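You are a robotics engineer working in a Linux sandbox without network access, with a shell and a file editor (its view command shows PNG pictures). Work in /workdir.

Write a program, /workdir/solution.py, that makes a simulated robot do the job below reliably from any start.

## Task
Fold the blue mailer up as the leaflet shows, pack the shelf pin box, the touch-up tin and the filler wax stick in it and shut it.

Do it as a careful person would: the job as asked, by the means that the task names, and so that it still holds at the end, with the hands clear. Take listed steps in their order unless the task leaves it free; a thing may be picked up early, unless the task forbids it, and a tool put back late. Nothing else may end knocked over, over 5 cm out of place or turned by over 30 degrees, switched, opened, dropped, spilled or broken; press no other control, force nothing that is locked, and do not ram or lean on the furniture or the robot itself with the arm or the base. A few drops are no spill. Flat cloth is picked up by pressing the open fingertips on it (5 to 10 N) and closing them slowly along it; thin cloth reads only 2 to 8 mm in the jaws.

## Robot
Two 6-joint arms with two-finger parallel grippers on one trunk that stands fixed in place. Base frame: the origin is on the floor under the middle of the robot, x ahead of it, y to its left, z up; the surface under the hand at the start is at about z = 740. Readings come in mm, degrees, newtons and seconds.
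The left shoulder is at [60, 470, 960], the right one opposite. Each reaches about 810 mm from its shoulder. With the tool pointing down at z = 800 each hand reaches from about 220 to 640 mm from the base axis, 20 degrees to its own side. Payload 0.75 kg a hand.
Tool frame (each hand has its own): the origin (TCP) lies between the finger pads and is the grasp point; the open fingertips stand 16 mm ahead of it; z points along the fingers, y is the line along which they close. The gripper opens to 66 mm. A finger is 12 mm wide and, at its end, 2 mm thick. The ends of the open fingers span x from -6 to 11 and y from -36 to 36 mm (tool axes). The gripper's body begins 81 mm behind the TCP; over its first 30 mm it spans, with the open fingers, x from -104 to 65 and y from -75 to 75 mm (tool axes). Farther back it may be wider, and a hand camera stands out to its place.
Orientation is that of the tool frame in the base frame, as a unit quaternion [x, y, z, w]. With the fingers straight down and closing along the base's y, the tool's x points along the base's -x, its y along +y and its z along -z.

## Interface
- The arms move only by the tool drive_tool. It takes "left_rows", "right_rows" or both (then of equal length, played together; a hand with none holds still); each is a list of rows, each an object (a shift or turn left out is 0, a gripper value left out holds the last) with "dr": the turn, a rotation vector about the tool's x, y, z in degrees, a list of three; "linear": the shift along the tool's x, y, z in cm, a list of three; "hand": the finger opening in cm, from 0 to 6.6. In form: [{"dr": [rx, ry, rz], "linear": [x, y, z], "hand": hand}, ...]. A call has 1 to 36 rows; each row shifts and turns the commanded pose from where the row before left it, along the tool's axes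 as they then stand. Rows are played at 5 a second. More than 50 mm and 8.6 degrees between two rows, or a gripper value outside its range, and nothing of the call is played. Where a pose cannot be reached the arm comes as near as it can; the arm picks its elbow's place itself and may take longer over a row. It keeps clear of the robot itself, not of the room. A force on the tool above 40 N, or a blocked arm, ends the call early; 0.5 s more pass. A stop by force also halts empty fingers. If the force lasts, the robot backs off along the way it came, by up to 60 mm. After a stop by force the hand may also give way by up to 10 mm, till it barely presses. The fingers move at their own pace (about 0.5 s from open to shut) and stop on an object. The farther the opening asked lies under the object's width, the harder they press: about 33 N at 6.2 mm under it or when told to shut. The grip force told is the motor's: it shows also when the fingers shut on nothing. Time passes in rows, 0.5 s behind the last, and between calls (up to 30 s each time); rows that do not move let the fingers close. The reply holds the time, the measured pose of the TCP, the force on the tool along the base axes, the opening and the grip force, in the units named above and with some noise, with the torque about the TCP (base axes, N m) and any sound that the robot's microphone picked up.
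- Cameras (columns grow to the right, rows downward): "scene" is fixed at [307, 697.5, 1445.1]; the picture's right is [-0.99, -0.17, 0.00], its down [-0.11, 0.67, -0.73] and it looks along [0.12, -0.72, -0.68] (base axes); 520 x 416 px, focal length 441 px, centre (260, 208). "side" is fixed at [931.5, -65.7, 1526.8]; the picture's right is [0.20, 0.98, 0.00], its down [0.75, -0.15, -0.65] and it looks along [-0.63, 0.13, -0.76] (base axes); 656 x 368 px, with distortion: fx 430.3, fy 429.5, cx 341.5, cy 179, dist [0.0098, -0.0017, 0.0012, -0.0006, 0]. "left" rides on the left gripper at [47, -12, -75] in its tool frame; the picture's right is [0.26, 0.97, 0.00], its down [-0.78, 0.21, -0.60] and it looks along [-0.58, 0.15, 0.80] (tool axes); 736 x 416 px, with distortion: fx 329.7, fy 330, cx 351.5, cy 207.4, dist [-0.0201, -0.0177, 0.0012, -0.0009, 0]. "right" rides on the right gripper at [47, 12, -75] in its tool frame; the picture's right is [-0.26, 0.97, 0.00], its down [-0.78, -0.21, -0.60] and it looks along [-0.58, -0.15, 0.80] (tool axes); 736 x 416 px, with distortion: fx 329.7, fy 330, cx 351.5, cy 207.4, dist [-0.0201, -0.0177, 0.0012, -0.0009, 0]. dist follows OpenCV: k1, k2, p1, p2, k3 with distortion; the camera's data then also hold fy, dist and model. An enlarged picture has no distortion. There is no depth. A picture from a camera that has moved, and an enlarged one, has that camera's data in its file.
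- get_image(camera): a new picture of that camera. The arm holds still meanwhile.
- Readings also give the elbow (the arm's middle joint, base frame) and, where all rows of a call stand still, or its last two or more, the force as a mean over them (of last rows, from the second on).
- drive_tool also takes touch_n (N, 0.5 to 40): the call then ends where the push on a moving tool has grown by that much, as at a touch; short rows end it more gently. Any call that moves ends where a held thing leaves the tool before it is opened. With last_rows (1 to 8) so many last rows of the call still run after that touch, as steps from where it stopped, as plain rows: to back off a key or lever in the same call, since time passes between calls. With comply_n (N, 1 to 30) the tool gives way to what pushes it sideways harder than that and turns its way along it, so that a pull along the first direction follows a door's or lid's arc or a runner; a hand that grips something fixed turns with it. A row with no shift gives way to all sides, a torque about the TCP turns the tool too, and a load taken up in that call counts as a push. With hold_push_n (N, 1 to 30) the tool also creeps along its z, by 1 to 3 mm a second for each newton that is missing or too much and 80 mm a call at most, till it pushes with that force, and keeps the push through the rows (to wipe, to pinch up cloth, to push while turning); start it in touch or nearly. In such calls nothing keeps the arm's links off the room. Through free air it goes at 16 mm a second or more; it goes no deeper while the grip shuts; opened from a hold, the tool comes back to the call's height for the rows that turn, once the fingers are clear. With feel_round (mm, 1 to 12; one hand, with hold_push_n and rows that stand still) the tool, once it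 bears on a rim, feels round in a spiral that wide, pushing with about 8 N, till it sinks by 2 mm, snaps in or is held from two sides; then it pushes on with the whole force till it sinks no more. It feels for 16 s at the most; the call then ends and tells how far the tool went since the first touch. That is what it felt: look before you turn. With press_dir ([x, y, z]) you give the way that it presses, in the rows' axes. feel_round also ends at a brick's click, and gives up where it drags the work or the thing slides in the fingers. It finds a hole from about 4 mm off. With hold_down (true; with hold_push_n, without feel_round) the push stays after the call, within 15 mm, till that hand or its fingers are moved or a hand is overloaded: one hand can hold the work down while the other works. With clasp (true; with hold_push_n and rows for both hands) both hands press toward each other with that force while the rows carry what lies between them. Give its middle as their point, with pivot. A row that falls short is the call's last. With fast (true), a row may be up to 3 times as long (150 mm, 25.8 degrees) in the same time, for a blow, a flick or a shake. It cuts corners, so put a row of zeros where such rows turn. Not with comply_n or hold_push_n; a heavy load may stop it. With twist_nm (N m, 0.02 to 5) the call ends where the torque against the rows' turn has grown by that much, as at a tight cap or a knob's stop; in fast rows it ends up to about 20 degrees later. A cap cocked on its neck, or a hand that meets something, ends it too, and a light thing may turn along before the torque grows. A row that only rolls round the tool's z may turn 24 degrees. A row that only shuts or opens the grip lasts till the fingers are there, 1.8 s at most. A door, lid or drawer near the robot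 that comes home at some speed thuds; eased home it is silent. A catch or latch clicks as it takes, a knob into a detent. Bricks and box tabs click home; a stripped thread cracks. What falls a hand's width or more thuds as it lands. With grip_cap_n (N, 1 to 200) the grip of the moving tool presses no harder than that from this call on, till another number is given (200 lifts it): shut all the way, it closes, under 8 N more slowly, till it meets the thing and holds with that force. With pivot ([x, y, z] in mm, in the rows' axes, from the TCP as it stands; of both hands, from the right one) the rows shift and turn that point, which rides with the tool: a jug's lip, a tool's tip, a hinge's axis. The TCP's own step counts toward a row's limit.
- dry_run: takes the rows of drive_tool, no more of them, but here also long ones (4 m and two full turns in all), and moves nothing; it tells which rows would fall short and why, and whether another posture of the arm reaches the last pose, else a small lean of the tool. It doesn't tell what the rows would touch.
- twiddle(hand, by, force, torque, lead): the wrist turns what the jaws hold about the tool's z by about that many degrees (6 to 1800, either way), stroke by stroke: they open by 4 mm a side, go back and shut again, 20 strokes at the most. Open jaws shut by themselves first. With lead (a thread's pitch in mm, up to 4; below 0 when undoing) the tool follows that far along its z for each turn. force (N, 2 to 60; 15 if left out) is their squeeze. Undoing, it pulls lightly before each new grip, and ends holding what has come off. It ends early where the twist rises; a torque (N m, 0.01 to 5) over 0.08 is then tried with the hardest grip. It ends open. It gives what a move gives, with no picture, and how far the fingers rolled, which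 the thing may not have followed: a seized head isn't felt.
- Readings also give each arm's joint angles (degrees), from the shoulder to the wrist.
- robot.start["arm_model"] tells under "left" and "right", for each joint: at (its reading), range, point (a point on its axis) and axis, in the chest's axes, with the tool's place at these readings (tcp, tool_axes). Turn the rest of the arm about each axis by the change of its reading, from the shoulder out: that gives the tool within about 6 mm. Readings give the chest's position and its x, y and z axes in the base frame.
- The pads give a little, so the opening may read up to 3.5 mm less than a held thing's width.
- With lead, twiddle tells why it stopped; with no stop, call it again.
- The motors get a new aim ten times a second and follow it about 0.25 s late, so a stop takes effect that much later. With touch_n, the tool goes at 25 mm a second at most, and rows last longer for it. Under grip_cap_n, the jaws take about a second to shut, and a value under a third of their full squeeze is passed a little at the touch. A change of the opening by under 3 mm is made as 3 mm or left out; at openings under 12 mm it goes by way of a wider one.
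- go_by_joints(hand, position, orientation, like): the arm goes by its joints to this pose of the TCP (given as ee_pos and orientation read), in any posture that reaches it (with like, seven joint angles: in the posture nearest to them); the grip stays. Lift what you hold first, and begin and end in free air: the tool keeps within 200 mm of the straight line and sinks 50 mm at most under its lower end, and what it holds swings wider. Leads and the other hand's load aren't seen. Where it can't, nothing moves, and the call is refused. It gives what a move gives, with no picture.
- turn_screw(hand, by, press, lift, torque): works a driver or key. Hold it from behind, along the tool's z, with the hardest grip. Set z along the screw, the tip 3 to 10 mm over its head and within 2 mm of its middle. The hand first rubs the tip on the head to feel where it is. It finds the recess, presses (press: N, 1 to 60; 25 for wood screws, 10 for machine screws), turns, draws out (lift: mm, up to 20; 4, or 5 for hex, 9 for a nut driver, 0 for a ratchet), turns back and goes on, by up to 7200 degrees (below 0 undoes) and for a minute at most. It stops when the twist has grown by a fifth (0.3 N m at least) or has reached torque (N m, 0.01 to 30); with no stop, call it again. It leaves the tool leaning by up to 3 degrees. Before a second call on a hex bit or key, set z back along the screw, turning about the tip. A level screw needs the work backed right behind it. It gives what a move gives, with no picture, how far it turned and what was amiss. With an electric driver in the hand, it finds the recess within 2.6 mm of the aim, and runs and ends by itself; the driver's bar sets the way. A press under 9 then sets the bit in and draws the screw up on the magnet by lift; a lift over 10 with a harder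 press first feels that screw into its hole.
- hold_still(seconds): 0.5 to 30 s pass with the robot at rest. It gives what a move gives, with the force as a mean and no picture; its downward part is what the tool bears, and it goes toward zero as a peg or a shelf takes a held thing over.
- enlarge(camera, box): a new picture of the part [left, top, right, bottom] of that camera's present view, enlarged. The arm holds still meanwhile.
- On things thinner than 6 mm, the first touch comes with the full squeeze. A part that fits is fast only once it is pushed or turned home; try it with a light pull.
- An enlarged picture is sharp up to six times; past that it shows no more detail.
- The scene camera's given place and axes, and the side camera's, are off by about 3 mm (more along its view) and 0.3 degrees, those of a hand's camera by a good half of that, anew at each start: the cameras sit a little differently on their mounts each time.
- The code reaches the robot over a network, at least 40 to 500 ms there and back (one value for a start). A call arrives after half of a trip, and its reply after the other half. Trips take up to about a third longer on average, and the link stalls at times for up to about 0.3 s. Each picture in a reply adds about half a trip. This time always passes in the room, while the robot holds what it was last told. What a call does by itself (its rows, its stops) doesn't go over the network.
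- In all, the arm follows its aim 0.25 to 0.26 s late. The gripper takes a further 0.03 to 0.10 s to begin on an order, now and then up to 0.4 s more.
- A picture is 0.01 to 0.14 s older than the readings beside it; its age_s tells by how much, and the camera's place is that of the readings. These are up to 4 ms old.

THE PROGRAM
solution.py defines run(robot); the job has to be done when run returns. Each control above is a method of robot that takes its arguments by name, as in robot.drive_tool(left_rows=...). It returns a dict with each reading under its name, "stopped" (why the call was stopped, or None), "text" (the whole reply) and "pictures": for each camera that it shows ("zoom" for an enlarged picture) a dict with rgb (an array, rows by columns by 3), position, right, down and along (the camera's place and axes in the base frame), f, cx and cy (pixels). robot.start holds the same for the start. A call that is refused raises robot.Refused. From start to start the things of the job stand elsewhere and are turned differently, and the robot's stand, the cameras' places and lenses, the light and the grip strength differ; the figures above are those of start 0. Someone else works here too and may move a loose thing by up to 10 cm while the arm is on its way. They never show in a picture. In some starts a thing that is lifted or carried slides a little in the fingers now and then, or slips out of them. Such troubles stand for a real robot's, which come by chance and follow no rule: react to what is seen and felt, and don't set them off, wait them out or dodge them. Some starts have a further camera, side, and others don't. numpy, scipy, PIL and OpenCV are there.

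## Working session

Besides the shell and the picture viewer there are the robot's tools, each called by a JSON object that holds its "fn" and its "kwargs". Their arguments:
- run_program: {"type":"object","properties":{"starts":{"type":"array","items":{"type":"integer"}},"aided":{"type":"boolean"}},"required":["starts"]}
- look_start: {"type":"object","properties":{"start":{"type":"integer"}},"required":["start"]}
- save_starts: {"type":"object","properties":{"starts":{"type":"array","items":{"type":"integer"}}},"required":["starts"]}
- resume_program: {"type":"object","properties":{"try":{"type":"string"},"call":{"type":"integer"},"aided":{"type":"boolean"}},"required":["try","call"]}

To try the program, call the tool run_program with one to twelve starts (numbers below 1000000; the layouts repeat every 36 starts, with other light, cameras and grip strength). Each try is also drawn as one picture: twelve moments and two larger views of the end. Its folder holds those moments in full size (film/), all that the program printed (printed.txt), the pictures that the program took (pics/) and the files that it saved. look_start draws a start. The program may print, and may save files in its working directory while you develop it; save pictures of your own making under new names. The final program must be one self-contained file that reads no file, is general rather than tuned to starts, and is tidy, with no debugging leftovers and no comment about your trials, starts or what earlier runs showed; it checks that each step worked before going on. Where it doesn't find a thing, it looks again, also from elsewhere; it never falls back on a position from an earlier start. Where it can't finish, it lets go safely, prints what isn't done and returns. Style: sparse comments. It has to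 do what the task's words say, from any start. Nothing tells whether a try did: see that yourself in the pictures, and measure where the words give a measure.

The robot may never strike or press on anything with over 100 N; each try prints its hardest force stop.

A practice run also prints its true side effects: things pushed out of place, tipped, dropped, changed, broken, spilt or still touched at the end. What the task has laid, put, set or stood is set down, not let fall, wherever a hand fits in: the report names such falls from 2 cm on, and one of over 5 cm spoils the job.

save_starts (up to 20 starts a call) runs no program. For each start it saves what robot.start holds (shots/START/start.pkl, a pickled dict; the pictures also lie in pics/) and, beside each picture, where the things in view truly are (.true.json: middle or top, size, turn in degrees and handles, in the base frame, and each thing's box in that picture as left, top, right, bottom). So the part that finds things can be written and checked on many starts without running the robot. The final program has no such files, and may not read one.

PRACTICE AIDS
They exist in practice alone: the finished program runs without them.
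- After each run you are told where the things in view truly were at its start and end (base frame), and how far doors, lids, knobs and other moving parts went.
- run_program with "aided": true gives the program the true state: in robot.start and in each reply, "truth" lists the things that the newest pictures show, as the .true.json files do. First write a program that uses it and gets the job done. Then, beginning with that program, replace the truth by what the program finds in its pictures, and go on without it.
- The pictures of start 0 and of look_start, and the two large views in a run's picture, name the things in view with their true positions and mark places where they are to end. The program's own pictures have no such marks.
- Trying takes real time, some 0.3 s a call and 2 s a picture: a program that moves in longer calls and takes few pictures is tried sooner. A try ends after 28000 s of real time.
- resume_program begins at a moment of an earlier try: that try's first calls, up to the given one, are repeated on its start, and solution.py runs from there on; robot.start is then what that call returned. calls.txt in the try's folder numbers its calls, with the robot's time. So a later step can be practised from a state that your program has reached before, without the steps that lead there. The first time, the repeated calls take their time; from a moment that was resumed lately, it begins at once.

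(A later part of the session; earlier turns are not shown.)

```bash
cd /workdir; cat dev/core.py
```

```text
import cv2
import numpy as np
from scipy.ndimage import gaussian_filter, map_coordinates
from scipy.spatial import ConvexHull
from scipy.spatial.transform import Rotation

inv, norm = np.linalg.inv, np.linalg.norm
HANDS = ('left', 'right')
SIGN = {'left': 1, 'right': -1}


def vec(*a):
    return np.array(a, float)


def unit(v):
    return np.asarray(v, float) / norm(v)


def spin(w):
    return cv2.Rodrigues(np.asarray(w, float))[0]


def rot(axis, deg):
    return spin(unit(axis) * np.radians(deg))


def rotvec(R):
    return Rotation.from_matrix(R).as_rotvec()


def frame(R, p):
    M = np.eye(4)
    M[:3, :3], M[:3, 3] = R, p
    return M


def about(axis, point, deg):
    R = rot(axis, deg)
    return frame(R, point - R @ point)


def apply(M, X):
    return np.asarray(X, float) @ M[:3, :3].T + M[:3, 3]


# ---------------------------------------------------------------- the blank
# Blank axes: u towards the lid, v to the left, w up; origin under the middle of the floor panel.

def blank_panels():
    def both(half):
        return half + [(u, -v) for u, v in half[::-1]]

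    notch = [(-115.3 + 10.6 * np.sin(a), 10.8 * np.cos(a)) for a in np.radians([0, 30, 60, 85])]
    corner = [(255.7 + 19 * np.sin(a), 58.7 + 19 * np.cos(a)) for a in np.radians([0, 22, 45, 68, 90])]
    ear = [(57.3, 90), (57.3, 137), (60.3, 140.2), (97.3, 140.2), (111.7, 115.3), (113.3, 90)]
    wing = [(117.7, 82), (121, 92.7), (125.7, 101), (133.3, 111), (143.3, 121), (162, 134.3),
            (194.7, 134.3), (213, 82)]
    table = [('floor', None, (0, 0), (1, 0), both([(-54, 93.3), (54, 93.3)]), []),
             ('front', 'floor', (-54, 0), (0, 1), both([(-54, 91), (-115.3, 91)] + notch), range(1, 10)),
             ('back', 'floor', (54, 0), (0, -1), both([(54, 91), (114.8, 91)]), []),
             ('lid', 'back', (114.8, 0), (0, -1), both([(114.8, 83.2), (219.1, 83.2)]), []),
             ('tuck', 'lid', (219.1, 0), (0, -1), both([(219.1, 77.7)] + corner), range(11))]
    for hand, s in SIGN.items():
        side = [('front ear', 'front', 90, [(-u, v) for u, v in ear], range(5)),
                ('back ear', 'back', 90, ear, range(5)),
                ('wing', 'lid', 82, wing, range(7)),
                ('outer', 'floor', 93.3, [(-55.6, 93.3), (-55.6, 154.3), (55.6, 154.3), (55.6, 93.3)], [0, 2]),
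                ('top', hand + ' outer', 154.3, [(-51.7, 154.3), (-51.7, 161.1), (51.7, 161.1), (51.7, 154.3)], []),
                ('inner', hand + ' top', 161.1,
                 [(-51.7, 161.1), (-48.7, 220.7), (48.7, 220.7), (51.7, 161.1)], range(3))]
        for name, parent, v0, outline, cut in side:
            table.append((hand + ' ' + name, parent, (0, s * v0), (s, 0), [(u, s * v) for u, v in outline], cut))
    return table


class Blank:
    """Rigid panels on hinges, with points along their cut edges."""

    def __init__(self):
        table = blank_panels()
        self.names = [t[0] for t in table]
        self.index = {n: i for i, n in enumerate(self.names)}
        self.parent = [self.index.get(t[1], -1) for t in table]
        self.pivot = np.array([(*t[2], 1.5) for t in table])
        self.axis = np.array([(*t[3], 0.) for t in table])
        self.outline = [np.array(t[4], float) for t in table]
        self.sides = [ConvexHull(o).equations for o in self.outline]
        self.moved_by = np.eye(len(table), dtype=bool)
        for i, p in enumerate(self.parent[1:], 1):
            self.moved_by[i] |= self.moved_by[p]
        cuts = []
        for i, (o, t) in enumerate(zip(self.outline, table)):
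            turn = np.sign(np.sum(o[:, 0] * np.roll(o[:, 1], -1) - o[:, 1] * np.roll(o[:, 0], -1)))
            cuts += [(i, o[k], o[k + 1], turn) for k in t[5]]
        for su in (1, -1):
            for sv in (1, -1):
                o = np.array([(17, 84.7), (39.7, 84.7), (39.7, 89.3), (17, 89.3)]) * (su, sv)
                cuts += [(0, o[k], o[(k + 1) % 4], -su * sv) for k in range(4)]
        rows = []
        for i, a, b, turn in cuts:
            along, length = unit(b - a), norm(b - a)
            n = max(1, round(length / 4))
            for s in (np.arange(n) + 0.5) / n:
                rows.append((i, *(a + s * (b - a)), along[1] * turn, -along[0] * turn))
        rows = np.array(rows)
        self.panel, self.point, self.out = rows[:, 0].astype(int), rows[:, 1:3], rows[:, 3:]

    def frames(self, pose, angles):
        F = [frame(rot([0, 0, 1], pose[3]), pose[:3])]
        for i in range(1, len(self.names)):
            F.append(F[self.parent[i]] @ about(self.axis[i], self.pivot[i], angles[i]))
        return np.array(F)

    def hits(self, F, eye, X):
        """Where the rays from eye through X meet each panel (1 is at X, inf is a miss)."""
        t = np.full((len(F), len(X)), np.inf)
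        for i, M in enumerate(F):
            e, d = apply(inv(M), eye), (X - eye) @ M[:3, :3]
            with np.errstate(divide='ignore', invalid='ignore'):
                s = (1.5 - e[2]) / d[:, 2]
                q = e[:2] + s[:, None] * d[:, :2]
                inside = (q @ self.sides[i][:, :2].T + self.sides[i][:, 2]).max(1) < 0
            t[i] = np.where(inside & (s > 0), s, np.inf)
        return t


BLANK = Blank()


# ---------------------------------------------------------------- the arms

def cuboid(x0, x1, y0, y1, z0, z1):
    return np.array([(x, y, z) for x in (x0, x1) for y in (y0, y1) for z in (z0, z1)], float)


def gripper_parts(gap):
    """Corner points of the gripper's convex parts, in tool axes."""
    sections = [(16, -4, 8, -1, 2), (-36, -24, 24, 4, 23), (-54, -31, 28, 6, 26), (-73, -19, 17, 8, 26)]
    parts = [np.array([(x, s * (gap / 2 + y), z) for z, x0, x1, y0, y1 in sections
                       for x in (x0, x1) for y in (y0, y1)], float) for s in (1, -1)]
    return parts + [cuboid(-42, 16, -76, 76, -100, -73), cuboid(-42, 22, -25, 25, -200, -100),
                    cuboid(-108, -42, -23, 23, -125, -85), cuboid(16, 65, -25, 25, -100, -70)]


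class Arm:
    def __init__(self, model, chest):
        used = [i for i, a in enumerate(model['axis']) if norm(a) > 0.5]
        self.used = used
        self.zero = np.array(model['at'], float)[used]
        self.range = np.array(model['range'], float)[used]
        self.point = np.array(model['point'], float)[used] + chest
        self.axis = np.array([unit(model['axis'][i]) for i in used])
        U, _, V = np.linalg.svd(np.array(model['tool_axes'], float).T)
        self.tool = frame(U @ V, np.array(model['tcp']) + chest)

    def chain(self, q):
        """The tool's pose and the joints' axes and places."""
        M, axes, points = np.eye(4), [], []
        for a, p, turn in zip(self.axis, self.point, q - self.zero):
            axes.append(M[:3, :3] @ a)
            points.append(apply(M, p))
            M = M @ about(a, p, turn)
        return M @ self.tool, np.array(axes), np.array(points)

    def solve(self, P, q=None):
        """Joint angles for the pose P (the nearest to q, if given) and the miss in mm."""
        fresh = q is None
        q = np.array(self.zero if fresh else q, float)
        for _ in range(60):
            M, axes, points = self.chain(q)
            e = np.r_[P[:3, 3] - M[:3, 3], 200 * rotvec(P[:3, :3] @ M[:3, :3].T)]
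            if norm(e) < 0.02:
                break
            J = np.hstack([np.cross(axes, M[:3, 3] - points), 200 * axes]).T
            step = np.degrees(np.linalg.solve(J.T @ J + 30 * np.eye(6), J.T @ e))
            q += step / max(1, abs(step).max() / 20)
            q[2] = max(q[2], self.range[2, 0] + 14)
        if fresh:
            if q[4] < 0:
                q[3:] = q[3] + 180, -q[4], q[5] + 180
            return self.solve(P, (q + 180) % 360 - 180)
        return q, norm(e)

    def weight_torque(self, q):
        M, axes, p = self.chain(q)
        masses = [(1, 0.8, 0.3 * p[1] + 0.7 * p[2]), (2, 0.3, (p[2] + p[3]) / 2), (3, 0.4, (p[3] + p[4]) / 2),
                  (5, 0.96, apply(M, [-15, 0, -95]))]
        torque = np.zeros(6)
        for last, mass, centre in masses:
            k = slice(last + 1)
            torque[k] += np.sum(axes[k] * np.cross(centre - p[k], [0, 0, -0.00981 * mass]), 1)
        return torque


# ---------------------------------------------------------------- pictures

class View:
    def __init__(self, picture):
        U, _, V = np.linalg.svd(np.array([picture[k] for k in ('right', 'down', 'along')], float).T)
        self.pose = frame(U @ V, picture['position'])
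        self.f = vec(picture['f'], picture.get('fy', picture['f']))
        self.centre = vec(picture['cx'], picture['cy']) - 0.5
        self.dist = np.array(picture.get('dist', np.zeros(5)), float)
        self.rgb = gaussian_filter(np.asarray(picture['rgb'], np.float32), (0.7, 0.7, 0))
        self.size = vec(*self.rgb.shape[1::-1])
        red, green, blue = np.moveaxis(self.rgb, 2, 0)
        self.blue = blue - red
        self.hue = self.blue / (red + green + blue + 30)
        self.slope = np.gradient(self.blue)[::-1]
        self.hidden = np.zeros(self.blue.shape, np.uint8)

    def project(self, X):
        c = (X - self.pose[:3, 3]) @ self.pose[:3, :3]
        p = np.clip(c[..., :2] / np.maximum(c[..., 2:], 1), -40, 40)
        k1, k2, p1, p2, _ = self.dist
        x, y = p[..., 0], p[..., 1]
        r2 = np.minimum(x * x + y * y, 2.2)
        k = 1 + k1 * r2 + k2 * r2 * r2
        p = np.stack([x * k + 2 * p1 * x * y + p2 * (r2 + 2 * x * x),
                      y * k + 2 * p2 * x * y + p1 * (r2 + 2 * y * y)], -1)
        return p * self.f + self.centre

    def depth(self, X):
        return (X - self.pose[:3, 3]) @ self.pose[:3, 2]

    def sample(self, image, p, order=1):
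        return map_coordinates(image, [p[..., 1], p[..., 0]], order=order, mode='nearest')

    def hide(self, parts, margin):
        mask = np.zeros_like(self.hidden)
        for X in parts:
            d = self.depth(X) - 8
            front, behind = X[d > 0], X[d <= 0]
            if len(front):
                s = (d[d > 0, None] / (d[d > 0, None] - d[d <= 0]))[..., None]
                X = np.vstack([front, (front[:, None] * (1 - s) + behind * s).reshape(-1, 3)])
                cv2.fillConvexPoly(mask, cv2.convexHull(self.project(X).astype(np.int32)), 1)
        self.hidden |= cv2.dilate(mask, np.ones((2 * margin + 1,) * 2, np.uint8))

    def shows(self, p):
        return np.all((p > 2) & (p < self.size - 3), -1) & (self.sample(self.hidden, p, 0) == 0)


def edge_points(view, F):
    """The blank's cut edges that should show as blue against something else."""
    eye, M = view.pose[:3, 3], F[BLANK.panel]
    face = np.einsum('ni,ni->n', M[:, :3, 2], eye - M[:, :3, 3]) - 1.5
    local = np.c_[BLANK.point, np.where(face > 0, 3., 0.)]
    X = np.einsum('nij,nj->ni', M[:, :3, :3], local) + M[:, :3, 3]
    out = np.einsum('nij,nj->ni', M[:, :3, :2], BLANK.out)
    p, dist = view.project(X), norm(eye - X, axis=1)
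    along = view.project(X + np.cross(M[:, :3, 2], out)) - p
    n = np.c_[along[:, 1], -along[:, 0]] / (norm(along, axis=1)[:, None] + 1e-9)
    n *= np.sign(np.sum(n * (view.project(X + out) - p), 1))[:, None]
    keep = np.flatnonzero(view.shows(p) & (view.depth(X) > 30) & (abs(face) > 0.15 * dist))
    X, out, p, n, dist, panel = X[keep], out[keep], p[keep], n[keep], dist[keep], BLANK.panel[keep]
    own = (panel, np.arange(len(X)))
    t = BLANK.hits(F, eye, X - out)
    t[own] = np.inf
    seen = t.min(0, initial=np.inf) > 1 - 2 / dist
    t = BLANK.hits(F, eye, X + 3 * out)
    t[own] = np.inf
    seen &= t.min(0, initial=np.inf) > 1 - 2 / dist
    clear = np.isinf(t.min(0, initial=np.inf))
    rim = 3 * np.sum(out * (eye - X), 1) / dist * view.f[0] / dist
    use = seen & (clear | (rim > 1.5))
    return X[use], p[use], n[use], panel[use]


def find_edges(view, p, n, reach):
    """How far along n the blue ends, and whether it does."""
    s = np.arange(-reach - 3, reach + 3.1, 0.5)
    q = p[:, None] + s[:, None] * n[:, None]
    gx, gy = (view.sample(g, q) for g in view.slope)
    fall = -(gx * n[:, :1] + gy * n[:, 1:])
    hue, shown = view.sample(view.hue, q), view.shows(q)
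    inner, outer = np.roll(hue, 5, 1), np.minimum(np.roll(hue, -2, 1), np.roll(hue, -4, 1))
    good = (inner > 0.1) & (outer < 0.75 * inner) & (fall > 0.9 * np.hypot(gx, gy)) & (fall > 2.5)
    good &= (fall >= np.roll(fall, 1, 1)) & (fall > np.roll(fall, -1, 1)) & (abs(s) <= reach)
    good &= np.roll(shown, 5, 1) & np.roll(shown, -5, 1)
    score = np.where(good, np.minimum(fall, 10) / (1 + (1.5 * s / reach) ** 2), 0)
    k, i = np.clip(score.argmax(1), 1, len(s) - 2), np.arange(len(p))
    a, b, c = fall[i, k - 1], fall[i, k], fall[i, k + 1]
    return s[k] + 0.25 * (c - a) / np.maximum(2 * b - a - c, 1e-6), score[i, k] > 0


def edge_gradient(view, X, p, n):
    """Pixels along n for each mm that X moves along the base axes."""
    return np.stack([np.sum((view.project(X + 0.1 * e) - p) * n, 1) / 0.1 for e in np.eye(3)], 1)


def shifted(M, twist):
    return frame(spin(twist[3:]) @ M[:3, :3], M[:3, 3] + twist[:3])
```

```bash
cd /workdir; cat dev/rig.py
```

```text
import re
from core import *

TABLE = 740.
OPEN = 66.
BENCH = cuboid(-250, 172, -620, 620, 770, 833)


class Stuck(Exception):
    pass


def lean(azimuth, tilt, roll=0):
    """The tool tilted from straight down towards an azimuth; at roll 0 the jaws close level."""
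    return rot([0, 0, 1], azimuth) @ rot([0, 1, 0], -tilt) @ np.diag([-1., 1, -1]) @ rot([0, 0, 1], roll)


def tip_at(R, point, tip=(2, 0, 16)):
    return frame(R, np.asarray(point, float) - R @ np.asarray(tip, float))


def blend(A, B, t):
    return frame(A[:3, :3] @ spin(t * rotvec(A[:3, :3].T @ B[:3, :3])), (1 - t) * A[:3, 3] + t * B[:3, 3])


def strides(A, B, mm, degrees):
    D = inv(A) @ B
    return max(1, int(np.ceil(max(norm(D[:3, 3]) / mm, np.degrees(norm(rotvec(D[:3, :3]))) / degrees))))


class Hand:
    """One arm: its calibration, and the command that makes its soft joints go where they should."""

    STIFFNESS = vec(2.7, 4, 3.9, 1, 2.5, 0.5)
    spot = vec(0, 0, 16)
    PRIOR = np.r_[np.full(6, 2.5), 7, 5, 4, np.full(3, 0.003), np.full(3, 2), np.full(3, 0.003)]

    def __init__(self, name, start):
        self.name, self.sign = name, SIGN[name]
        self.arm = Arm(start['arm_model'][name], np.array(start['chest position'], float))
        self.errors = np.zeros(18)
        self.play = np.array([vec(0.17, 1.15, 0.53, 0.3, 0.3, 0.3), vec(0, 0.17, 0.09, 0.3, 0.3, 0)])
        self.samples = []
        self.read(start)
        self.forget()

    def read(self, reply):
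        self.reading = frame(Rotation.from_quat(reply[self.name + '_orientation']).as_matrix(),
                             reply[self.name + '_ee_pos'])
        self.q = self.arm.solve(self.reading, np.array(reply[self.name + '_joint angles'])[self.arm.used])[0]
        self.gap = reply[self.name + '_finger_gap']
        self.force = np.array(reply[self.name + '_wrist_force'], float)

    def forget(self):
        self.aim, self.drift, self.push = self.q.copy(), np.zeros(6), np.zeros(3)
        self.command, self.grip = self.reading.copy(), self.gap + 0.01

    def base(self, errors):
        foot = frame(np.eye(3), self.arm.point[0])
        return shifted(foot, errors[6:12]) @ inv(foot)

    def pose(self, q=None, errors=None):
        errors = self.errors if errors is None else errors
        return self.base(errors) @ self.arm.chain((self.q if q is None else q) + errors[:6])[0]

    def camera(self, q, given, errors=None):
        errors = self.errors if errors is None else errors
        return self.pose(q, errors) @ shifted(inv(self.arm.chain(q)[0]) @ given, errors[12:])

    def joints(self, P, near=None):
        q, miss = self.arm.solve(inv(self.base(self.errors)) @ P, None if near is None else near + self.errors[:6])
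        q = q - self.errors[:6]
        if miss > 0.5 or q[4] < 6 or np.any(q < self.arm.range[:, 0] + 2) or np.any(q > self.arm.range[:, 1] - 2):
            return None
        return q

    def reaches(self, *poses):
        q = None
        for P in poses:
            q = self.joints(P, q)
            if q is None:
                return False
        return True

    def parts(self, q=None, gap=None):
        q = self.q if q is None else q
        M, axes, p = self.arm.chain(q + self.errors[:6])
        parts = [apply(M, X) for X in gripper_parts(self.gap if gap is None else gap)]
        for a, b, across in ((p[5], p[4], axes[4]), (p[4], p[2], axes[2]), (p[2], p[1], axes[1]),
                             (p[1], p[1] - [0, 0, 120], axes[1])):
            along = unit(b - a)
            link = frame(np.c_[across, np.cross(along, across), along], a)
            parts.append(apply(link, cuboid(-38, 38, -38, 38, 0, norm(b - a) + 25)))
        return [apply(self.base(self.errors), X) for X in parts]

    def lead(self, q, push):
        """Takes q as the new aim and gives the command, which leads it by friction, sag and push."""
        self.drift = np.clip(self.drift + (q - self.aim) / 0.12, -1, 1)
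        self.aim, self.push = q, push
        M, axes, points = self.arm.chain(q)
        torque = np.cross(axes, apply(M, self.spot) - points) @ push / 1000
        drag, load = self.resistance(q)
        return self.arm.chain(q + self.play[0] * drag + self.play[1] * load + torque / self.STIFFNESS)[0]

    def resistance(self, q):
        load = -self.arm.weight_torque(q)
        return self.drift * np.r_[1, 0.25 + 0.1 * abs(load[1]), 1, 1, 1, 1], load

    def learn_play(self):
        lag = self.arm.solve(self.command, self.q)[0] - self.q
        self.samples.append((abs(self.drift) == 1, *self.resistance(self.q), lag))
        moved, drag, load, lag = map(np.array, zip(*self.samples))
        for j in range(6):
            A, b = np.c_[drag[:, j], load[:, j]][moved[:, j]], lag[moved[:, j], j]
            self.play[:, j] += np.linalg.solve(A.T @ A + np.diag([2, 10]), A.T @ (b - A @ self.play[:, j]))


class Rig:
    """Both arms and the cameras."""

    def __init__(self, robot):
        self.robot = robot
        self.hands = {name: Hand(name, robot.start) for name in HANDS}
        self.left, self.right = self.hands.values()
        self.fixed = {name: View(p) for name, p in robot.start['pictures'].items() if name not in HANDS}
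        self.heard = ''

    def other(self, hand):
        return self.right if hand is self.left else self.left

    def call(self, name, **arguments):
        reply = getattr(self.robot, name)(**arguments)
        if 'left_ee_pos' in reply:
            for hand in self.hands.values():
                hand.read(reply)
        self.heard += ''.join(line for line in reply['text'].lower().splitlines() if 'click' in line)
        return reply

    def play(self, tracks, carrying=False, **options):
        """tracks: for each hand a list of (joint angles, push, grip), all of one length."""
        rows, step = {hand: [] for hand in tracks}, []
        for number, steps in enumerate(zip(*tracks.values())):
            ends = {hand: (hand.command, hand.lead(q, push)) for hand, (q, push, _) in zip(tracks, steps)}
            n = max(strides(*pair, 48, 8.2) for pair in ends.values())
            step += [number] * n
            for (hand, (A, B)), (_, _, grip) in zip(ends.items(), steps):
                for k in range(n):
                    D = inv(blend(A, B, k / n)) @ blend(A, B, (k + 1) / n)
                    row = {'linear': (D[:3, 3] / 10).tolist(), 'dr': np.degrees(rotvec(D[:3, :3])).tolist()}
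                    if grip != hand.grip:
                        row['hand'] = float(np.clip(grip, 0, OPEN)) / 10
                    rows[hand].append(row)
                    hand.grip = grip
                hand.command = B
        for k in range(0, len(step), 36):
            reply = self.call('drive_tool', **{h.name + '_rows': r[k:k + 36] for h, r in rows.items()}, **options)
            why = reply['stopped'] or next((key for key in reply if 'out of reach' in key), None)
            if why:
                for hand in tracks:
                    hand.forget()
                row = re.search(r'row (\d+).*left the tool', why)
                if carrying or not row:
                    raise Stuck(why)
                rest = step[min(k + int(row[1]), len(step) - 1)]
                return self.play({hand: steps[rest:] for hand, steps in tracks.items()}, **options)
        return reply

    def track(self, hand, poses, grip=None, push=None, speed=20):
        """Straight lines through the poses; grip and push may be given for each of them."""
        n = len(poses)
        grips = np.broadcast_to(hand.grip if grip is None else grip, n)
        pushes = np.broadcast_to(np.zeros(3) if push is None else push, (n, 3))
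        q, A, g0, f0, steps = hand.aim, hand.pose(hand.aim), hand.grip, hand.push, []
        for B, g1, f1 in zip(poses, grips, pushes):
            m = max(strides(A, B, speed, min(7, speed / 3)), int(norm(f1 - f0) / 6))
            for t in np.arange(1, m + 1) / m:
                q = hand.joints(blend(A, B, t), q)
                if q is None:
                    raise Stuck('the %s hand does not reach' % hand.name)
                steps.append((q, f0 + t * (f1 - f0), g0 + t * (g1 - g0) if np.ndim(grip) else g1))
            A, g0, f0 = B, g1, f1
        return steps

    def move(self, hand, *poses, grip=None, push=None, speed=20, **options):
        return self.play({hand: self.track(hand, poses, grip, push, speed)}, **options)

    def swing(self, hand, P, grip=None):
        """Through free air, joint by joint."""
        q = hand.joints(P)
        if q is None:
            raise Stuck('the %s hand does not reach' % hand.name)
        n = int(max(strides(hand.pose(hand.aim), P, 35, 7), abs(q - hand.aim).max() / 7)) + 1
        t = np.r_[np.arange(1, n) / n, 1 - 0.3 / n, 1]
        grip = hand.grip if grip is None else grip
        return self.play({hand: [(hand.aim + s * (q - hand.aim), np.zeros(3), grip) for s in t]})

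    def set_grip(self, hand, grip, **options):
        return self.play({hand: [(hand.aim, hand.push, grip)]}, **options)

    def reset(self, hand):
        """Makes the commanded pose known again; the hand has to be in free air."""
        self.call('go_by_joints', hand=hand.name, position=hand.command[:3, 3].tolist(),
                  orientation=Rotation.from_matrix(hand.command[:3, :3]).as_quat().tolist())

    def mask(self, view, name, target):
        far = view.depth(target) + 60
        parts = [X for hand in self.hands.values() for k, X in enumerate(hand.parts())
                 if view.depth(X).min() < far and (hand.name != name or k < 2)]
        if name in self.fixed and view.pose[0, 3] < 172:
            parts.append(BENCH)
        view.hide(parts, 3)
        view.name = name
        return view

    def hand_view(self, hand, target):
        view = View(self.call('get_image', camera=hand.name)['pictures'][hand.name])
        view.q, view.given = hand.q.copy(), view.pose
        view.pose = hand.camera(view.q, view.given)
        return self.mask(view, hand.name, target)

    def fixed_view(self, name, target, radius):
        whole = self.fixed[name]
        p, r = whole.project(target), radius * whole.f[0] / whole.depth(target)
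        low, high = np.clip(p - r, 0, whole.size), np.clip(p + r, 0, whole.size)
        if np.any(high - low < 12):
            return None
        view = View(self.call('enlarge', camera=name, box=[int(v) for v in (*low, *high)])['pictures']['zoom'])
        view.pose = whole.pose.copy()
        return self.mask(view, name, target)


# ---------------------------------------------------------------- finding and following the blank

def top_view(view, image, centre, half, step, z):
    g = np.arange(-half, half + step / 2, step)
    X = np.stack(np.broadcast_arrays(centre[0] + g[:, None], centre[1] + g, z), -1)
    p = view.project(X)
    return view.sample(image, p), view.shows(p) & (view.depth(X) > 30)


def search_blank(views):
    """The flat blank's place and turn, roughly, and how well it matches (1 at best)."""
    step, half, reach, centre = 5, 650, 300, (400, 50)
    vote = weight = 0
    for view in views:
        hue, seen = top_view(view, view.hue, centre, half, step, TABLE + 3)
        vote, weight = vote + seen * np.clip((hue - 0.12) / 0.05, -1, 1), weight + seen
    vote = (vote / np.maximum(weight, 1)).astype(np.float32)
    best = (-np.inf, None)
    for yaw in range(-180, 180, 3):
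        shape = np.zeros((2 * reach // step + 1,) * 2, np.uint8)
        for outline in BLANK.outline:
            p = (outline @ rot([0, 0, 1], yaw)[:2, :2].T + reach) / step
            cv2.fillPoly(shape, [np.round(p[:, ::-1] * 16).astype(np.int32)], 1, shift=4)
        template = 2. * shape - cv2.dilate(shape, np.ones((9, 9), np.uint8))
        score = cv2.matchTemplate(vote, template.astype(np.float32), cv2.TM_CCORR) / abs(template).sum()
        i, j = np.unravel_index(score.argmax(), score.shape)
        if score[i, j] > best[0]:
            best = score[i, j], vec(centre[0] + i * step + reach - half, centre[1] + j * step + reach - half, TABLE, yaw)
    return best[1], best[0]


class Fit:
    """Fits the box's pose, its hinge angles and the cameras' poses to the blue edges in some views."""

    def __init__(self, views, pose, angles, pose_sd, angle_sd, camera_sd, reaches):
        n = len(angles)
        sd = np.r_[pose_sd, pose_sd, 0, pose_sd / 3, angle_sd, np.tile(np.repeat(camera_sd, 3), len(views))]
        prior = np.diag(1 / np.maximum(sd, 1e-5) ** 2)
        cameras, x = [view.pose for view in views], np.zeros(len(sd))
        for reach in reaches:
            F = BLANK.frames(pose + x[:4], angles + x[4:4 + n])
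            axes = np.einsum('nij,nj->ni', F[:, :3, :3], BLANK.axis)
            pivots = np.einsum('nij,nj->ni', F[:, :3, :3], BLANK.pivot) + F[:, :3, 3]
            axes[0], pivots[0] = (0, 0, 1), F[0, :3, 3]
            J, d, found, panels, scale = [], [], [], [], []
            for k, view in enumerate(views):
                X, p, normal, panel = edge_points(view, F)
                px = float(np.clip(reach * view.f[0] / norm(F[0, :3, 3] - view.pose[:3, 3]), 2.5, 45))
                offset, ok = find_edges(view, p, normal, px)
                g = edge_gradient(view, X, p, normal)
                turns = np.einsum('nji,ni->nj', np.cross(axes, X[:, None] - pivots), g) * np.radians(1)
                turns *= BLANK.moved_by[panel]
                rows = np.zeros((len(X), len(sd)))
                rows[:, :3], rows[:, 3], rows[:, 5:4 + n] = g, turns[:, 0], turns[:, 1:]
                rows[:, 4 + n + 6 * k:10 + n + 6 * k] = -np.c_[g, np.cross(X - view.pose[:3, 3], g)]
                for store, part in zip((J, d, found, panels, scale), (rows, offset, ok, panel, np.full(len(X), px))):
                    store.append(part)
            J, d, found, panels, scale = map(np.concatenate, (J, d, found, panels, scale))
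            dx = np.zeros(len(sd))
            for share in (1, 0.6, 0.35, 0.35):
                w = found / (1 + ((d - J @ dx) / (share * scale)) ** 2) ** 2 / np.maximum(1, scale / 3) ** 2
                self.information = J.T @ (J * w[:, None])
                dx = np.linalg.solve(self.information + prior, J.T @ (w * d) - prior @ x)
            x += dx
            for view, camera, twist in zip(views, cameras, x[4 + n:].reshape(-1, 6)):
                view.pose = shifted(camera, twist)
        self.pose, self.angles = pose + x[:4], angles + x[4:4 + n]
        self.sd = np.sqrt(np.diag(inv(self.information + prior)))
        self.matched = np.bincount(panels[found & (abs(d - J @ dx) < 0.5 * scale)], minlength=n)
        self.expected = np.bincount(panels, minlength=n)
        self.share = self.matched.sum() / max(self.expected.sum(), 1)


FLAT = np.zeros(len(BLANK.names))


def locate_camera(view, pose, camera_sd):
    fit = Fit([view], pose, FLAT, 0, FLAT, camera_sd, (25, 20, 14, 10, 7, 5, 3, 2, 2, 2))
    return fit.information[-6:, -6:] if fit.matched.sum() > 70 and fit.share > 0.55 else None


def calibrate(hand, sightings):
    """Joint offsets and the places of the arm's foot and camera, from views of the flat blank."""
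    def misses(errors):
        rows = []
        for view, _ in sightings:
            C = hand.camera(view.q, view.given, errors)
            rows.append(np.r_[C[:3, 3] - view.pose[:3, 3], rotvec(C[:3, :3] @ view.pose[:3, :3].T)])
        return np.array(rows)

    floor = np.diag(np.repeat([0.25, 0.001], 3) ** 2)
    weights = np.array([inv(inv(H + np.diag(np.repeat([1e-4, 1], 3))) + floor) for _, H in sightings])
    trust = np.ones(len(sightings))
    for _ in range(5):
        r = misses(hand.errors)
        J = np.stack([(misses(hand.errors + 0.01 * e) - r) / 0.01 for e in np.diag(hand.PRIOR)], -1)
        A = np.einsum('n,nia,nij->naj', trust, J, weights)
        step = np.linalg.solve(np.einsum('naj,njb->ab', A, J) + np.eye(18),
                               -np.einsum('naj,nj->a', A, r) - hand.errors / hand.PRIOR)
        hand.errors = hand.errors + step * hand.PRIOR
        r = r + J @ step
        trust = 1 / (1 + np.einsum('ni,nij,nj->n', r, weights, r) / 40)
    return trust
```

```bash
cd /workdir; cat dev/job.py; cat solution.py; cat dev/dv.py
```

```text
from rig import *


UP = vec(0, 0, 1)
NONE = np.zeros(3)


def cos(degrees):
    return np.cos(np.radians(degrees))


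def sin(degrees):
    return np.sin(np.radians(degrees))


def lowest_tip(R, gap=OPEN):
    """The lowest point of the open fingers' inner edges, in tool axes."""
    return vec(2 - 6 * np.sign(np.round(R[2, 0], 1)), -gap / 2 * np.sign(R[2, 1]), 16)


class Job(Rig):
    def start(self):
        views = [self.mask(view, name, vec(400, 50, TABLE)) for name, view in self.fixed.items()]
        for hand in self.hands.values():
            self.reset(hand)
        self.play({hand: self.track(hand, [tip_at(lean(-70 * hand.sign, 10), [330, 330 * hand.sign, 1020])], speed=35)
                   for hand in self.hands.values()})
        for name in self.fixed:
            self.fixed[name] = self.mask(View(self.call('get_image', camera=name)['pictures'][name]), name, vec(400, 50, TABLE))
            views.append(self.fixed[name])
        self.box, score = search_blank(views)
        self.angles = FLAT.copy()
        self.robot.log('search', self.box, round(score, 2))
        views = [self.fixed_view(name, self.at(70, 0, 0), 270) for name in self.fixed]
        fit = Fit([v for v in views if v], self.box, FLAT, 10, FLAT, (3, 0.005), (14, 10, 7, 5, 3, 2, 2))
        self.box = fit.pose
        self.robot.log('fit', self.box, round(fit.share, 2), fit.matched.sum(), self.robot.state())
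        for view in views:
            if view:
                self.fixed[view.name].pose = view.pose
        for hand in self.hands.values():
            self.survey(hand)

    def at(self, u, v, w):
        return apply(self.origin(), [u, v, w])

    def origin(self):
        return frame(rot([0, 0, 1], self.box[3]), self.box[:3])

    def put(self, R, point, tip=(2, 0, 16)):
        return self.origin() @ tip_at(R, point, tip)

    def look(self, pose_sd=4, angle_sd=FLAT, reaches=(8, 6, 4, 3, 2, 2), hands=()):
        target = self.at(30, 0, 40)
        views = [self.fixed_view(name, target, 240) for name in self.fixed]
        views = [v for v in views if v] + [self.hand_view(hand, target) for hand in hands]
        fit = Fit(views, self.box, self.angles, pose_sd, angle_sd, (0.2, 0.0002), reaches)
        self.box, self.angles, self.views = fit.pose, fit.angles, views
        return fit

    def angle(self, name):
        return self.angles[BLANK.index[name]]

    def press(self, hand, R, u, v, force=18, grip=OPEN):
        corner = (2 - 6 * np.sign(round(R[2, 0], 1)), 0, 16)
        self.move(hand, self.put(R, [u, v, 12], corner), speed=15, grip=grip)
        self.move(hand, self.put(R, [u, v, 3], corner), self.put(R, [u, v, 2.5], corner),
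                  push=[NONE, -force * UP], speed=4)

    def ease(self, hand, rise=15):
        P = hand.pose(hand.aim)
        self.move(hand, P, *[shifted(P, vec(0, 0, h, 0, 0, 0)) for h in (4, 12, rise)], speed=20)

    def hold_box(self, hand):
        """Holds the floor down on the hand's own side, leaving the other side free."""
        self.hold_floor(hand, 0, 44 * hand.sign, lean(90 * hand.sign, -8), grip=8)

    def withdraw(self, hand):
        P, outward = hand.pose(hand.aim), self.origin()[:3, 1] * hand.sign
        self.move(hand, P, *[shifted(P, np.r_[out * outward + up * UP, NONE])
                             for out, up in ((0, 4), (0, 15), (18, 66), (70, 110))])

    def scoop(self, hand, R, hinge, out, radius, goal=52, force=10):
        """Lifts a flat flap by pressing a fingertip against its edge."""
        out, tip = vec(*out, 0), lowest_tip(R)

        def at(angle, r):
            return self.put(R, vec(*hinge, 0) + r * (cos(angle) * out + sin(angle) * UP), tip)

        def push(inward, up):
            return self.origin()[:3, :3] @ (up * UP - inward * out)

        self.move(hand, self.put(R, vec(*hinge, 12) + (radius + 4) * out, tip), grip=OPEN)
        self.move(hand, at(0, radius + 4), at(0, radius + 4), push=[NONE, -4 * UP], speed=4)
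        self.move(hand, at(0, radius), push=push(force, -1), speed=2)
        short = (self.where(hand, tip) - vec(*hinge, 0)) @ out - radius
        self.robot.log('short', round(short, 1), hand.force)
        if short > 0.5:
            self.move(hand, at(0, radius - min(short + 1, 4)), push=push(force, 0), speed=2)
        arc = list(zip(goal * vec(0.1, 0.23, 0.42, 0.62, 0.8, 1), (1, 1, 0.9, 0.8, 0.7, 0.6)))
        self.move(hand, *[at(angle, radius) for angle, _ in arc],
                  push=[push(force * share * cos(angle), 1 - force * share * sin(angle)) for angle, share in arc])
        self.robot.log('scoop', self.where(hand, tip), self.robot.state())
        self.move(hand, at(goal - 2, radius + 14), at(0.6 * goal, radius + 26))

    def crack_front(self):
        """One finger holds the floor down beside the crease while the other lifts the wall by its notch."""
        hand, press = self.left, -16 * UP

        def at(turn, gap, inside, w=3):
            return self.put(rot([0, 1, 0], turn) @ lean(-90, 27), [inside - 54, 2.5, w], (8, gap / 2, 16))

        self.swing(hand, at(-2.6, OPEN, 12, 90), OPEN)
        self.move(hand, at(-2.6, OPEN, 12, 12), speed=15)
        self.move(hand, *[at(-2.6, OPEN, 12)] * 2, push=[NONE, press], speed=4)
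        self.move(hand, *[at(-2.6, 61, 12)] * 5, push=press, grip=42, grip_cap_n=12)
        hand.spot, span = vec(8, 28, 16), hand.gap - 3
        self.move(hand, at(40, span, 10), push=press, speed=21)
        hand.spot = Hand.spot
        self.move(hand, at(40, span, 10, 5), at(37, span + 4, 8, 12), at(20, OPEN, -1, 14), at(0, OPEN, 0, 30),
                  grip=[span + 3, span + 6, OPEN, OPEN], speed=15)

    def set_crease(self, hand, pose, push, goal, reached):
        """Leans on a fold till it has reached the goal, and holds it there so that the crease sets."""
        aim, held = goal, 0
        for _ in range(12):
            self.call('hold_still', seconds=4)
            angle = reached()
            self.robot.log('crease', round(angle), aim, hand.force, self.robot.state())
            held += angle > goal - 4
            if held == 3:
                break
            if abs(angle - goal) > 2:
                aim += np.clip(goal - angle, -4, 2.5)
                self.move(hand, pose(aim), push=push, speed=5)

    def push_front(self, goal):
        hand, rest, R, axes = self.left, self.angle('front'), lean(-90, 30), self.origin()[:3, :3]

        def gap(angle):
            return np.interp(angle, [60, 120], [OPEN, 32])

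        def at(angle, clear=0):
            r, drop = np.interp(angle, [80, 105], [61.3, 47]), np.interp(angle, [80, 105], [13, 0])
            point = [-54 - r * cos(angle) - 1.5 * sin(angle) - clear, 30, max(2, r * sin(angle) + 1.5 - 1.5 * cos(angle) - drop)]
            return self.put(R, point, (8, -gap(angle) / 2, 16))

        def push(angle):
            return axes @ vec(np.interp(angle, [30, 70, 150], [8, 4, 3]), 0, np.interp(angle, [30, 90, 150], [2, 0, -5]))

        def reached():
            u, _, w = self.where(hand, (8, -hand.gap / 2, 16))
            return np.degrees(np.arctan2(w - 1.5, -54 - u)) + 2

        self.move(hand, shifted(at(rest, 7), vec(0, 0, 25, 0, 0, 0)), at(rest, 7), grip=gap(rest), speed=12)
        arc = np.r_[np.arange(rest, goal - 5, 10), goal]
        self.move(hand, *map(at, arc), push=[push(a) for a in arc], grip=gap(arc), speed=8, grip_cap_n=200)
        self.set_crease(hand, at, push(goal), goal, reached)
        arc = [130, 110, 90, 75]
        self.move(hand, *map(at, arc), shifted(at(75), vec(0, 0, 50, 0, 0, 0)), grip=gap(arc + [75]), speed=15)

    def crack_wing(self):
        holder, R = lean(80, 35), lean(-90, 25, -90)
        self.swing(self.right, self.put(holder, [172, -35, 90]), OPEN)
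        self.press(self.right, holder, 172, -35, 22)
        self.swing(self.left, self.put(R, [174, 145, 90], lowest_tip(R)), OPEN)
        self.scoop(self.left, R, (174, 82), (0, 1), 52.3)
        self.ease(self.right, 90)

    def hold_floor(self, hand, u, v, R, force=20, grip=OPEN):
        self.swing(hand, self.put(R, [u, v, 100]), grip)
        self.press(hand, R, u, v, force, grip)

    def lift_lid(self):
        hand, tip = self.left, (2, 33, 16)

        def under(back):
            lid = back + min(0.5 * back, 12)
            point = [54 + 61 * cos(back) + 60 * cos(lid), 80, 61 * sin(back) + 60 * sin(lid)]
            return self.put(lean(-90, 57, min(0, 1.1 * back - 90)), point, tip)

        self.move(hand, self.put(lean(-90, 55, -90), [174, 146, 12], tip), grip=OPEN)
        self.move(hand, *[self.put(lean(-90, 55, -90), [174, v, w], tip) for v, w in ((140, 2), (120, 2), (96, 3))], speed=8)
        self.robot.log('under', self.where(hand, tip), self.robot.state())
        self.move(hand, *[under(back) for back in (10, 25, 40, 55, 70, 84)], speed=10)
        self.robot.log('lifted', self.where(hand, tip), self.robot.state())
        away = shifted(under(33), np.r_[self.origin()[:3, 1] * 75, 0, 0, 0])
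        self.call('hold_still', seconds=6)
        self.move(hand, under(70), under(50), under(33), away)

    def lid_grip(self, back, lid, depth=0):
        """The left hand on the lid from the side; lid is its angle to the table."""
        along, face = vec(cos(lid), 0, sin(lid)), vec(-sin(lid), 0, cos(lid))
        z = vec(0, -cos(25), 0) - sin(25) * along
        point = vec(54 + 60.8 * cos(back), 62, 1.5 + 60.8 * sin(back)) + 42 * along + depth * z
        return self.put(np.c_[np.cross(-face, z), -face, z], point)

    def fold_back(self, goal):
        """Holds the lid and drives the back wall over with it, leaving the lid bent back out of the way."""
        hand, rest, at, axes = self.left, self.angle('back'), self.lid_grip, self.origin()[:3, :3]
        lid = rest + self.angle('lid')

        def reached():
            w = self.where(hand, (2, 0, 16))[2] - 1.5 - 42 * sin(80)
            return 180 - np.degrees(np.arcsin(np.clip(w / 60.8, 0, 1)))

        self.move(hand, at(rest, lid, -95), grip=OPEN)
        self.move(hand, at(rest, lid), speed=12)
        self.move(hand, *[at(rest, lid)] * 4, grip=0, grip_cap_n=200)
        self.robot.log('in', hand.gap, self.robot.state())
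        stages = [(max(rest, back), lid) for back, lid in ((70, 40), (90, 30), (105, 22), (120, 20))]
        self.move(hand, *[at(*s) for s in stages], push=[axes @ vec(-sin(b), 0, cos(b)) * b / 25 for b, _ in stages], speed=8)
        self.call('hold_still', seconds=10)
        self.robot.log('lid', hand.gap, hand.force, self.robot.state())
        self.move(hand, at(130, 50), push=axes @ vec(-2, 0, -6), speed=8)
        self.ease(self.right, 30)
        self.move(self.right, shifted(self.right.pose(self.right.aim), vec(-20, -90, 110, 0, 0, 0)))
        self.robot.log('free', hand.gap, hand.force, self.robot.state())
        self.move(hand, at(140, 70), at(goal, 80), push=-7 * UP, speed=6)
        self.set_crease(hand, lambda back: at(back, 80), -7 * UP, goal, reached)
        self.move(hand, at(135, 75), at(120, 65), at(105, 50), speed=10)
        self.move(hand, at(95, 40), at(95, 40, -95), grip=OPEN, speed=12)

    def ear_pose(self, hand, end, angle, clear=0):
        """The shut fingertips against an ear; end is -1 at the front wall and 1 at the back wall."""
        s, wall = hand.sign, self.angle('back' if end > 0 else 'front')
        r, off = np.interp(angle, [-30, 100], [38, 33]), 4 + clear
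        out, side = 22 / np.tan(np.radians(wall)) - r * sin(angle) + off * cos(angle), r * cos(angle) + off * sin(angle)
        azimuth = np.interp(angle, [-30, 90, 160], [112, 85, 68] if end > 0 else [80, 92, 108])
        roll = np.interp(angle, [-30, 90], [-35, 0]) * (end < 0)
        return self.put(lean(-s * azimuth, 54, s * roll), [end * (54 + out), s * (90 + side), 22])

    def fold_ear(self, hand, end, goal):
        rest = self.angle('%s %s ear' % (hand.name, 'back' if end > 0 else 'front'))
        axes, s = self.origin()[:3, :3], hand.sign

        def at(angle, clear=0, aside=0, up=0):
            return shifted(self.ear_pose(hand, end, angle, clear), np.r_[axes @ vec(0, s * aside, up), NONE])

        def push(angle):
            return axes @ vec(-end * cos(angle), -s * sin(angle), 0) * np.interp(angle - rest, [0, 120], [0, 3])

        self.swing(hand, at(rest, 20, 50, 60), 0)
        self.move(hand, at(rest, 20, 40, 3), at(rest, 20), speed=12)
        arc = np.r_[np.arange(rest, goal - 7, 15), goal]
        self.move(hand, *map(at, arc), push=[push(a) for a in arc], speed=10)
        self.robot.log('ear', self.where(hand, (2, 0, 16)), hand.force, self.robot.state())
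        self.call('hold_still', seconds=12)
        self.robot.log('held', self.where(hand, (2, 0, 16)), hand.force, self.robot.state())
        self.move(hand, at(130), at(100), at(75), at(75, 0, 45, 60), speed=15)

    def right_wall(self, hand, end):
        """Draws a wall upright by its ear, which slips in the light grip once it stands on the floor."""
        s = hand.sign

        def at(u, w):
            return self.put(rot([0, 1, 0], -10) @ lean(-90 * s, 5, -90 * s), [end * u, 89 * s, w])

        self.swing(hand, at(31, 100), 32)
        self.move(hand, at(31, 45), speed=12)
        self.move(hand, *[at(31, 45)] * 5, grip=0, grip_cap_n=4)
        self.robot.log('on ear', self.where(hand, (2, 0, 16)), hand.gap, hand.force, self.robot.state())
        self.move(hand, at(23, 41), at(17, 34), push=self.origin()[:3, :3] @ vec(-2 * end, 0, -2), speed=4)
        self.robot.log('drawn', self.where(hand, (2, 0, 16)), hand.gap, hand.force, self.robot.state())
        self.move(hand, *[at(17, 34)] * 2, grip=26, grip_cap_n=200)
        self.move(hand, at(15, 100))

    def roll_pose(self, hand, outer, rolled, tilt, outside):
        """One fingertip on a side's inner wall, the other at the given distance from the box's middle."""
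        s, turn = hand.sign, outer + rolled

        def way(angle):
            return vec(cos(angle), sin(angle))

        end = vec(93.3, 1.5) + 61 * way(outer) + 6.8 * way(outer + min(0.75 * rolled, 90)) + 59.6 * way(turn) + 1.5 * way(turn - 90)
        tip = end - 18 * way(max(turn, 113 - tilt)) + 2 * way(-tilt) * np.interp(turn, [120, 180], [1, 0])
        gap = max(outside - tip[0], 0) / cos(tilt)
        R = rot([0, 1, 0], -10) @ lean(-90 * s, tilt, -90 * s)
        return self.put(R, [2, s * tip[0], max(tip[1], 3)], (2, -s * gap / 2, 16)), gap

    def roll_side(self, hand):
        s, holder = hand.sign, self.other(hand)
        lift = [(1, 15, 42, 0), (12, 23, 42, 0), (30, 30, 42, 0), (50, 35, 42, 0), (70, 40, 36, 0), (85, 52, 30, 108),
                (90, 68, 26, 106), (90, 82, 24, 104), (90, 95, 20, 101), (90, 110, 16, 97)]
        poses, gaps = zip(*[self.roll_pose(hand, *stage) for stage in lift])
        aside = np.r_[self.origin()[:3, 1] * s, 0, 0, 0]
        self.move(hand, *[shifted(poses[0], 30 * aside + vec(0, 0, 30, 0, 0, 0))] * 3, grip=0)
        self.move(hand, shifted(poses[0], 18 * aside), speed=12)
        for a, b in ((0, 6), (6, 8), (8, 9), (9, 10)):
            self.move(hand, *poses[a:b], grip=gaps[a:b], speed=10)
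            self.robot.log('roll', lift[b - 1], hand.gap, hand.force, self.robot.state())
        self.snap('over')
        self.withdraw(holder)
        down = [(90, 120, 12, 96), (90, 135, 9, 95), (90, 150, 6, 95), (90, 162, 4, 95), (90, 172, 2, 95), (90, 180, 0, 95)]
        poses, gaps = zip(*[self.roll_pose(hand, *stage) for stage in down])
        for k in range(6):
            self.move(hand, poses[k], grip=[gaps[k]], speed=6)
            self.robot.log('roll', down[k], hand.gap, hand.force, self.robot.state())
            if hand.force[2] > 22:
                raise Stuck('blocked')
        self.snap('down')
        self.move(hand, *[poses[-1]] * 5, grip=0)
        self.robot.log('squeeze', hand.gap, hand.force, self.heard, self.robot.state())
        if hand.gap > 13:
            raise Stuck('not home')
        self.move(hand, *[poses[-1]] * 3, grip=40)
        self.snap('open')
        self.robot.log('open', hand.gap, hand.force, self.heard, self.robot.state())
        self.move(hand, shifted(poses[-1], vec(0, 0, 90, 0, 0, 0)))

    def crack_side(self, hand):
        s, axes = hand.sign, self.origin()[:3, :3]
        R = lean(-90 * s, 8, -90 * s)

        def at(v, w):
            return self.put(R, [0, s * v, w], lowest_tip(R))

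        self.swing(hand, at(232, 70), OPEN)
        self.move(hand, at(224, 12))
        self.move(hand, at(224, 0), push=-4 * UP, speed=4)
        self.move(hand, at(220.7, 0), push=axes @ vec(0, -8 * s, -3), speed=2)
        for v, w in ((220.5, 6), (219.5, 15), (212, 40), (200, 62)):
            self.move(hand, at(v, w), push=axes @ vec(0, -7 * s, 0.5 - w / 20), speed=5)
        self.robot.log('scoop', self.where(hand, lowest_tip(R)), self.robot.state())
        self.call('hold_still', seconds=3)
        self.move(hand, at(215, 55), at(245, 45))

    def where(self, hand, tip):
        return apply(inv(self.origin()) @ hand.pose(), tip)

    def park(self, hand):
        self.swing(hand, tip_at(lean(-70 * hand.sign, 10), [330, 330 * hand.sign, 1020]), OPEN)

    def survey(self, hand):
        s, sightings = hand.sign, []
        for azimuth, tilt, roll, u, v, height in [(70, 5, 0, 40, 30, 210), (40, 25, 0, 70, 20, 130),
                                                  (90, 30, 80, 0, 80, 150), (50, 10, 130, 20, 90, 200),
                                                  (100, 40, -80, 90, 70, 130), (30, 35, -130, 50, 90, 170),
                                                  (80, 15, -60, 110, 40, 190), (60, 45, 60, 20, 60, 110)]:
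            R = lean(-s * azimuth, tilt, s * roll)
            sight = R @ [-0.5, 0.15 * s, 0.85]
            eye = self.at(u, s * v, 0) + sight * (height + 70) / sight[2]
            P = tip_at(R, eye, (47, -12 * s, -75))
            P[0, 3] = np.clip(P[0, 3], 260, 520)
            for _ in range(6):
                if hand.reaches(P):
                    break
                P[1, 3] += 25 * s
            else:
                continue
            self.swing(hand, P)
            self.robot.log(hand.name, 'miss', hand.pose()[:3, 3] - P[:3, 3], 'dq', np.round((hand.q - hand.aim) * 100).astype(int))
            hand.learn_play()
            view = self.hand_view(hand, self.at(0, 0, 0))
            C = view.pose
            information = locate_camera(view, self.box, (8, 0.05))
            self.robot.log('   view', information is not None, view.pose[:3, 3] - C[:3, 3], np.degrees(rotvec(view.pose[:3, :3] @ C[:3, :3].T)))
            if information is not None:
                sightings.append((view, information))
                trust = calibrate(hand, sightings)
        self.robot.log(hand.name, np.round(trust, 2), hand.errors * np.r_[np.ones(9), [57] * 3, 1, 1, 1, [57] * 3], np.round(hand.play * 100))
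        self.park(hand)
import sys; sys.path.insert(0,'/workdir/dev')
from dv import *
from job import *
def run(robot):
    spy=Spy(robot); j=spy.load('/workdir/runs/036_start2/crack.st',Job)
    L,Rr=j.left,j.right
    j.ease(Rr,100); j.hold_box(Rr); j.move(L,shifted(L.pose(L.aim),vec(0,0,60,0,0,0))); tlook(j,"h")
    j.swing(L,j.put(lean(-90,20,-90),[0,170,110])); j.right_wall(L,-1); j.right_wall(L,1); tlook(j,'right',back=88)
    if j.angle('back')<78: return
    j.swing(L,j.put(lean(-90,42,-90),[0,250,80]))
    spy.save('right',j)
    try: j.roll_side(L)
    except Stuck as e: spy.log(e)
    tlook(j,'roll',[L])
    spy.save('roll',j)
import pickle, os, time
from PIL import Image
from rig import *
import fitcam
np.set_printoptions(precision=1,suppress=True,linewidth=200)
KEY=lambda n:{'front wall':'front','back wall':'back','tuck flap':'tuck'}.get(n,n.replace(' wall top',' top').replace(' wall','').replace('lid wing','wing'))
SH=[''.join(w[0] for w in n.split()) if ' ' in n else n for n in BLANK.names]
class Spy:
    def __init__(s,robot):
        s.r=robot; s.start=robot.start; s.Refused=robot.Refused; s.n=0; s.truth={}; s.fresh=set(); s.k=0; s.out=open('log.txt','a'); s.note(robot.start); s.t=0
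    def note(s,r):
        if r.get('truth'):
            s.fresh=set()
            for t in r['truth']: k=KEY(t['name'].replace('blue mailer ','')); s.truth[k]=t; s.fresh.add(k)
    def log(s,*a): print(s.n,*a,file=s.out,flush=True)
    def __getattr__(s,f):
        def call(**kw):
            s.n+=1
            try: r=getattr(s.r,f)(**kw)
            except Exception as e: s.log('REFUSED',f,str(e)[:300]); raise
            s.note(r); s.t=r.get('t',s.t)
            ex={k:v for k,v in r.items() if not any(x in k for x in ('ee_pos','orientation','force','torque','finger_gap','joint','elbow','chest','pictures','truth','text','stopped','taken','times;')) and k!='t'}
            if ex or r['stopped']: s.log('NOTE',f,r['stopped'],ex)
            return r
        return call
    def state(s):
        m=s.truth.get('blue mailer')
        if not m: return ''
        return f"T {m['centre']} {m['yaw']+90} tilt{m['tilt']} "+' '.join(f"{h}={s.truth[n]['now']:.0f}{'' if n in s.fresh else '?'}" for h,n in zip(SH,BLANK.names) if n in s.truth and abs(s.truth[n]['now'])>0.7)
    def save(s,name,obj):
        obj.views=None; r=obj.robot; obj.robot=None; pickle.dump((obj.__dict__,s.n,s.truth),open(name+'.st','wb')); obj.robot=r; s.log('STATE',name)
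    def load(s,path,cls):
        d,s.n,s.truth=pickle.load(open(path,'rb')); o=cls.__new__(cls); o.__dict__.update(d); o.robot=s; return o
    def img(s,rgb,name):
        s.k+=1; Image.fromarray(np.asarray(rgb).astype(np.uint8)).save(f'p{s.k:03d}_{s.n}_{name}.png')
def angs(a): return ' '.join(f'{h}={x:.0f}' for h,x in zip(SH,a) if abs(x)>0.7)
def true_box(j):
    m=j.robot.truth['blue mailer']; return vec(m['centre'][0],m['centre'][1],740,m['yaw']+90)
def snap(j,name='z',cams=('side',),r=230,c=(30,0,50)):
    for cam in cams:
        v=j.fixed_view(cam,j.at(*c),r)
        if v: j.robot.img(v.rgb,name)
def where(j,h,tip):
    return apply(inv(j.origin()),apply(h.pose(),tip))
FAKE=[]
def true_angles(j):
    return np.array([j.robot.truth[n]['now'] if n in j.robot.truth else 0. for n in BLANK.names])
def dump(j,views,name):
    s=j.robot; s.k+=1
    pickle.dump(dict(box=j.box,angles=j.angles,truth=dict(s.truth),fresh=set(s.fresh),views=[dict(name=v.name,pose=v.pose,f=v.f,centre=v.centre,dist=v.dist,rgb=v.rgb.astype(np.uint8),hidden=v.hidden) for v in views]),open(f'v{s.k:03d}_{name}.pkl','wb'))
    for v in views: s.img(v.rgb,name+'_'+v.name)
def tlook(j,name='l',hands=(),r=200,**fake):
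    """look with the truth as the first guess"""
    if FAKE:
        for k,v in fake.items(): j.angles[BLANK.index[k.replace('_',' ')]]=v
        return
    target=j.at(20,0,40)
    views=[j.hand_view(h,target) for h in hands]+[v for v in (j.fixed_view(n,target,r) for n in j.fixed) if v]
    j.box=true_box(j)+[0.8,2.3,0,0]; j.angles=true_angles(j)
    fit=Fit(views,j.box,j.angles,2,np.full(17,1.),(0.2,0.0002),(4,3,2,2)); j.box=fit.pose; dump(j,views,name)
    j.robot.log('LOOK',name,j.box,round(fit.share,2),j.robot.state())

import job
job.Job.snap=lambda j,name: None if FAKE else snap(j,name,cams=list(j.fixed),r=170,c=(10,30,40))
```

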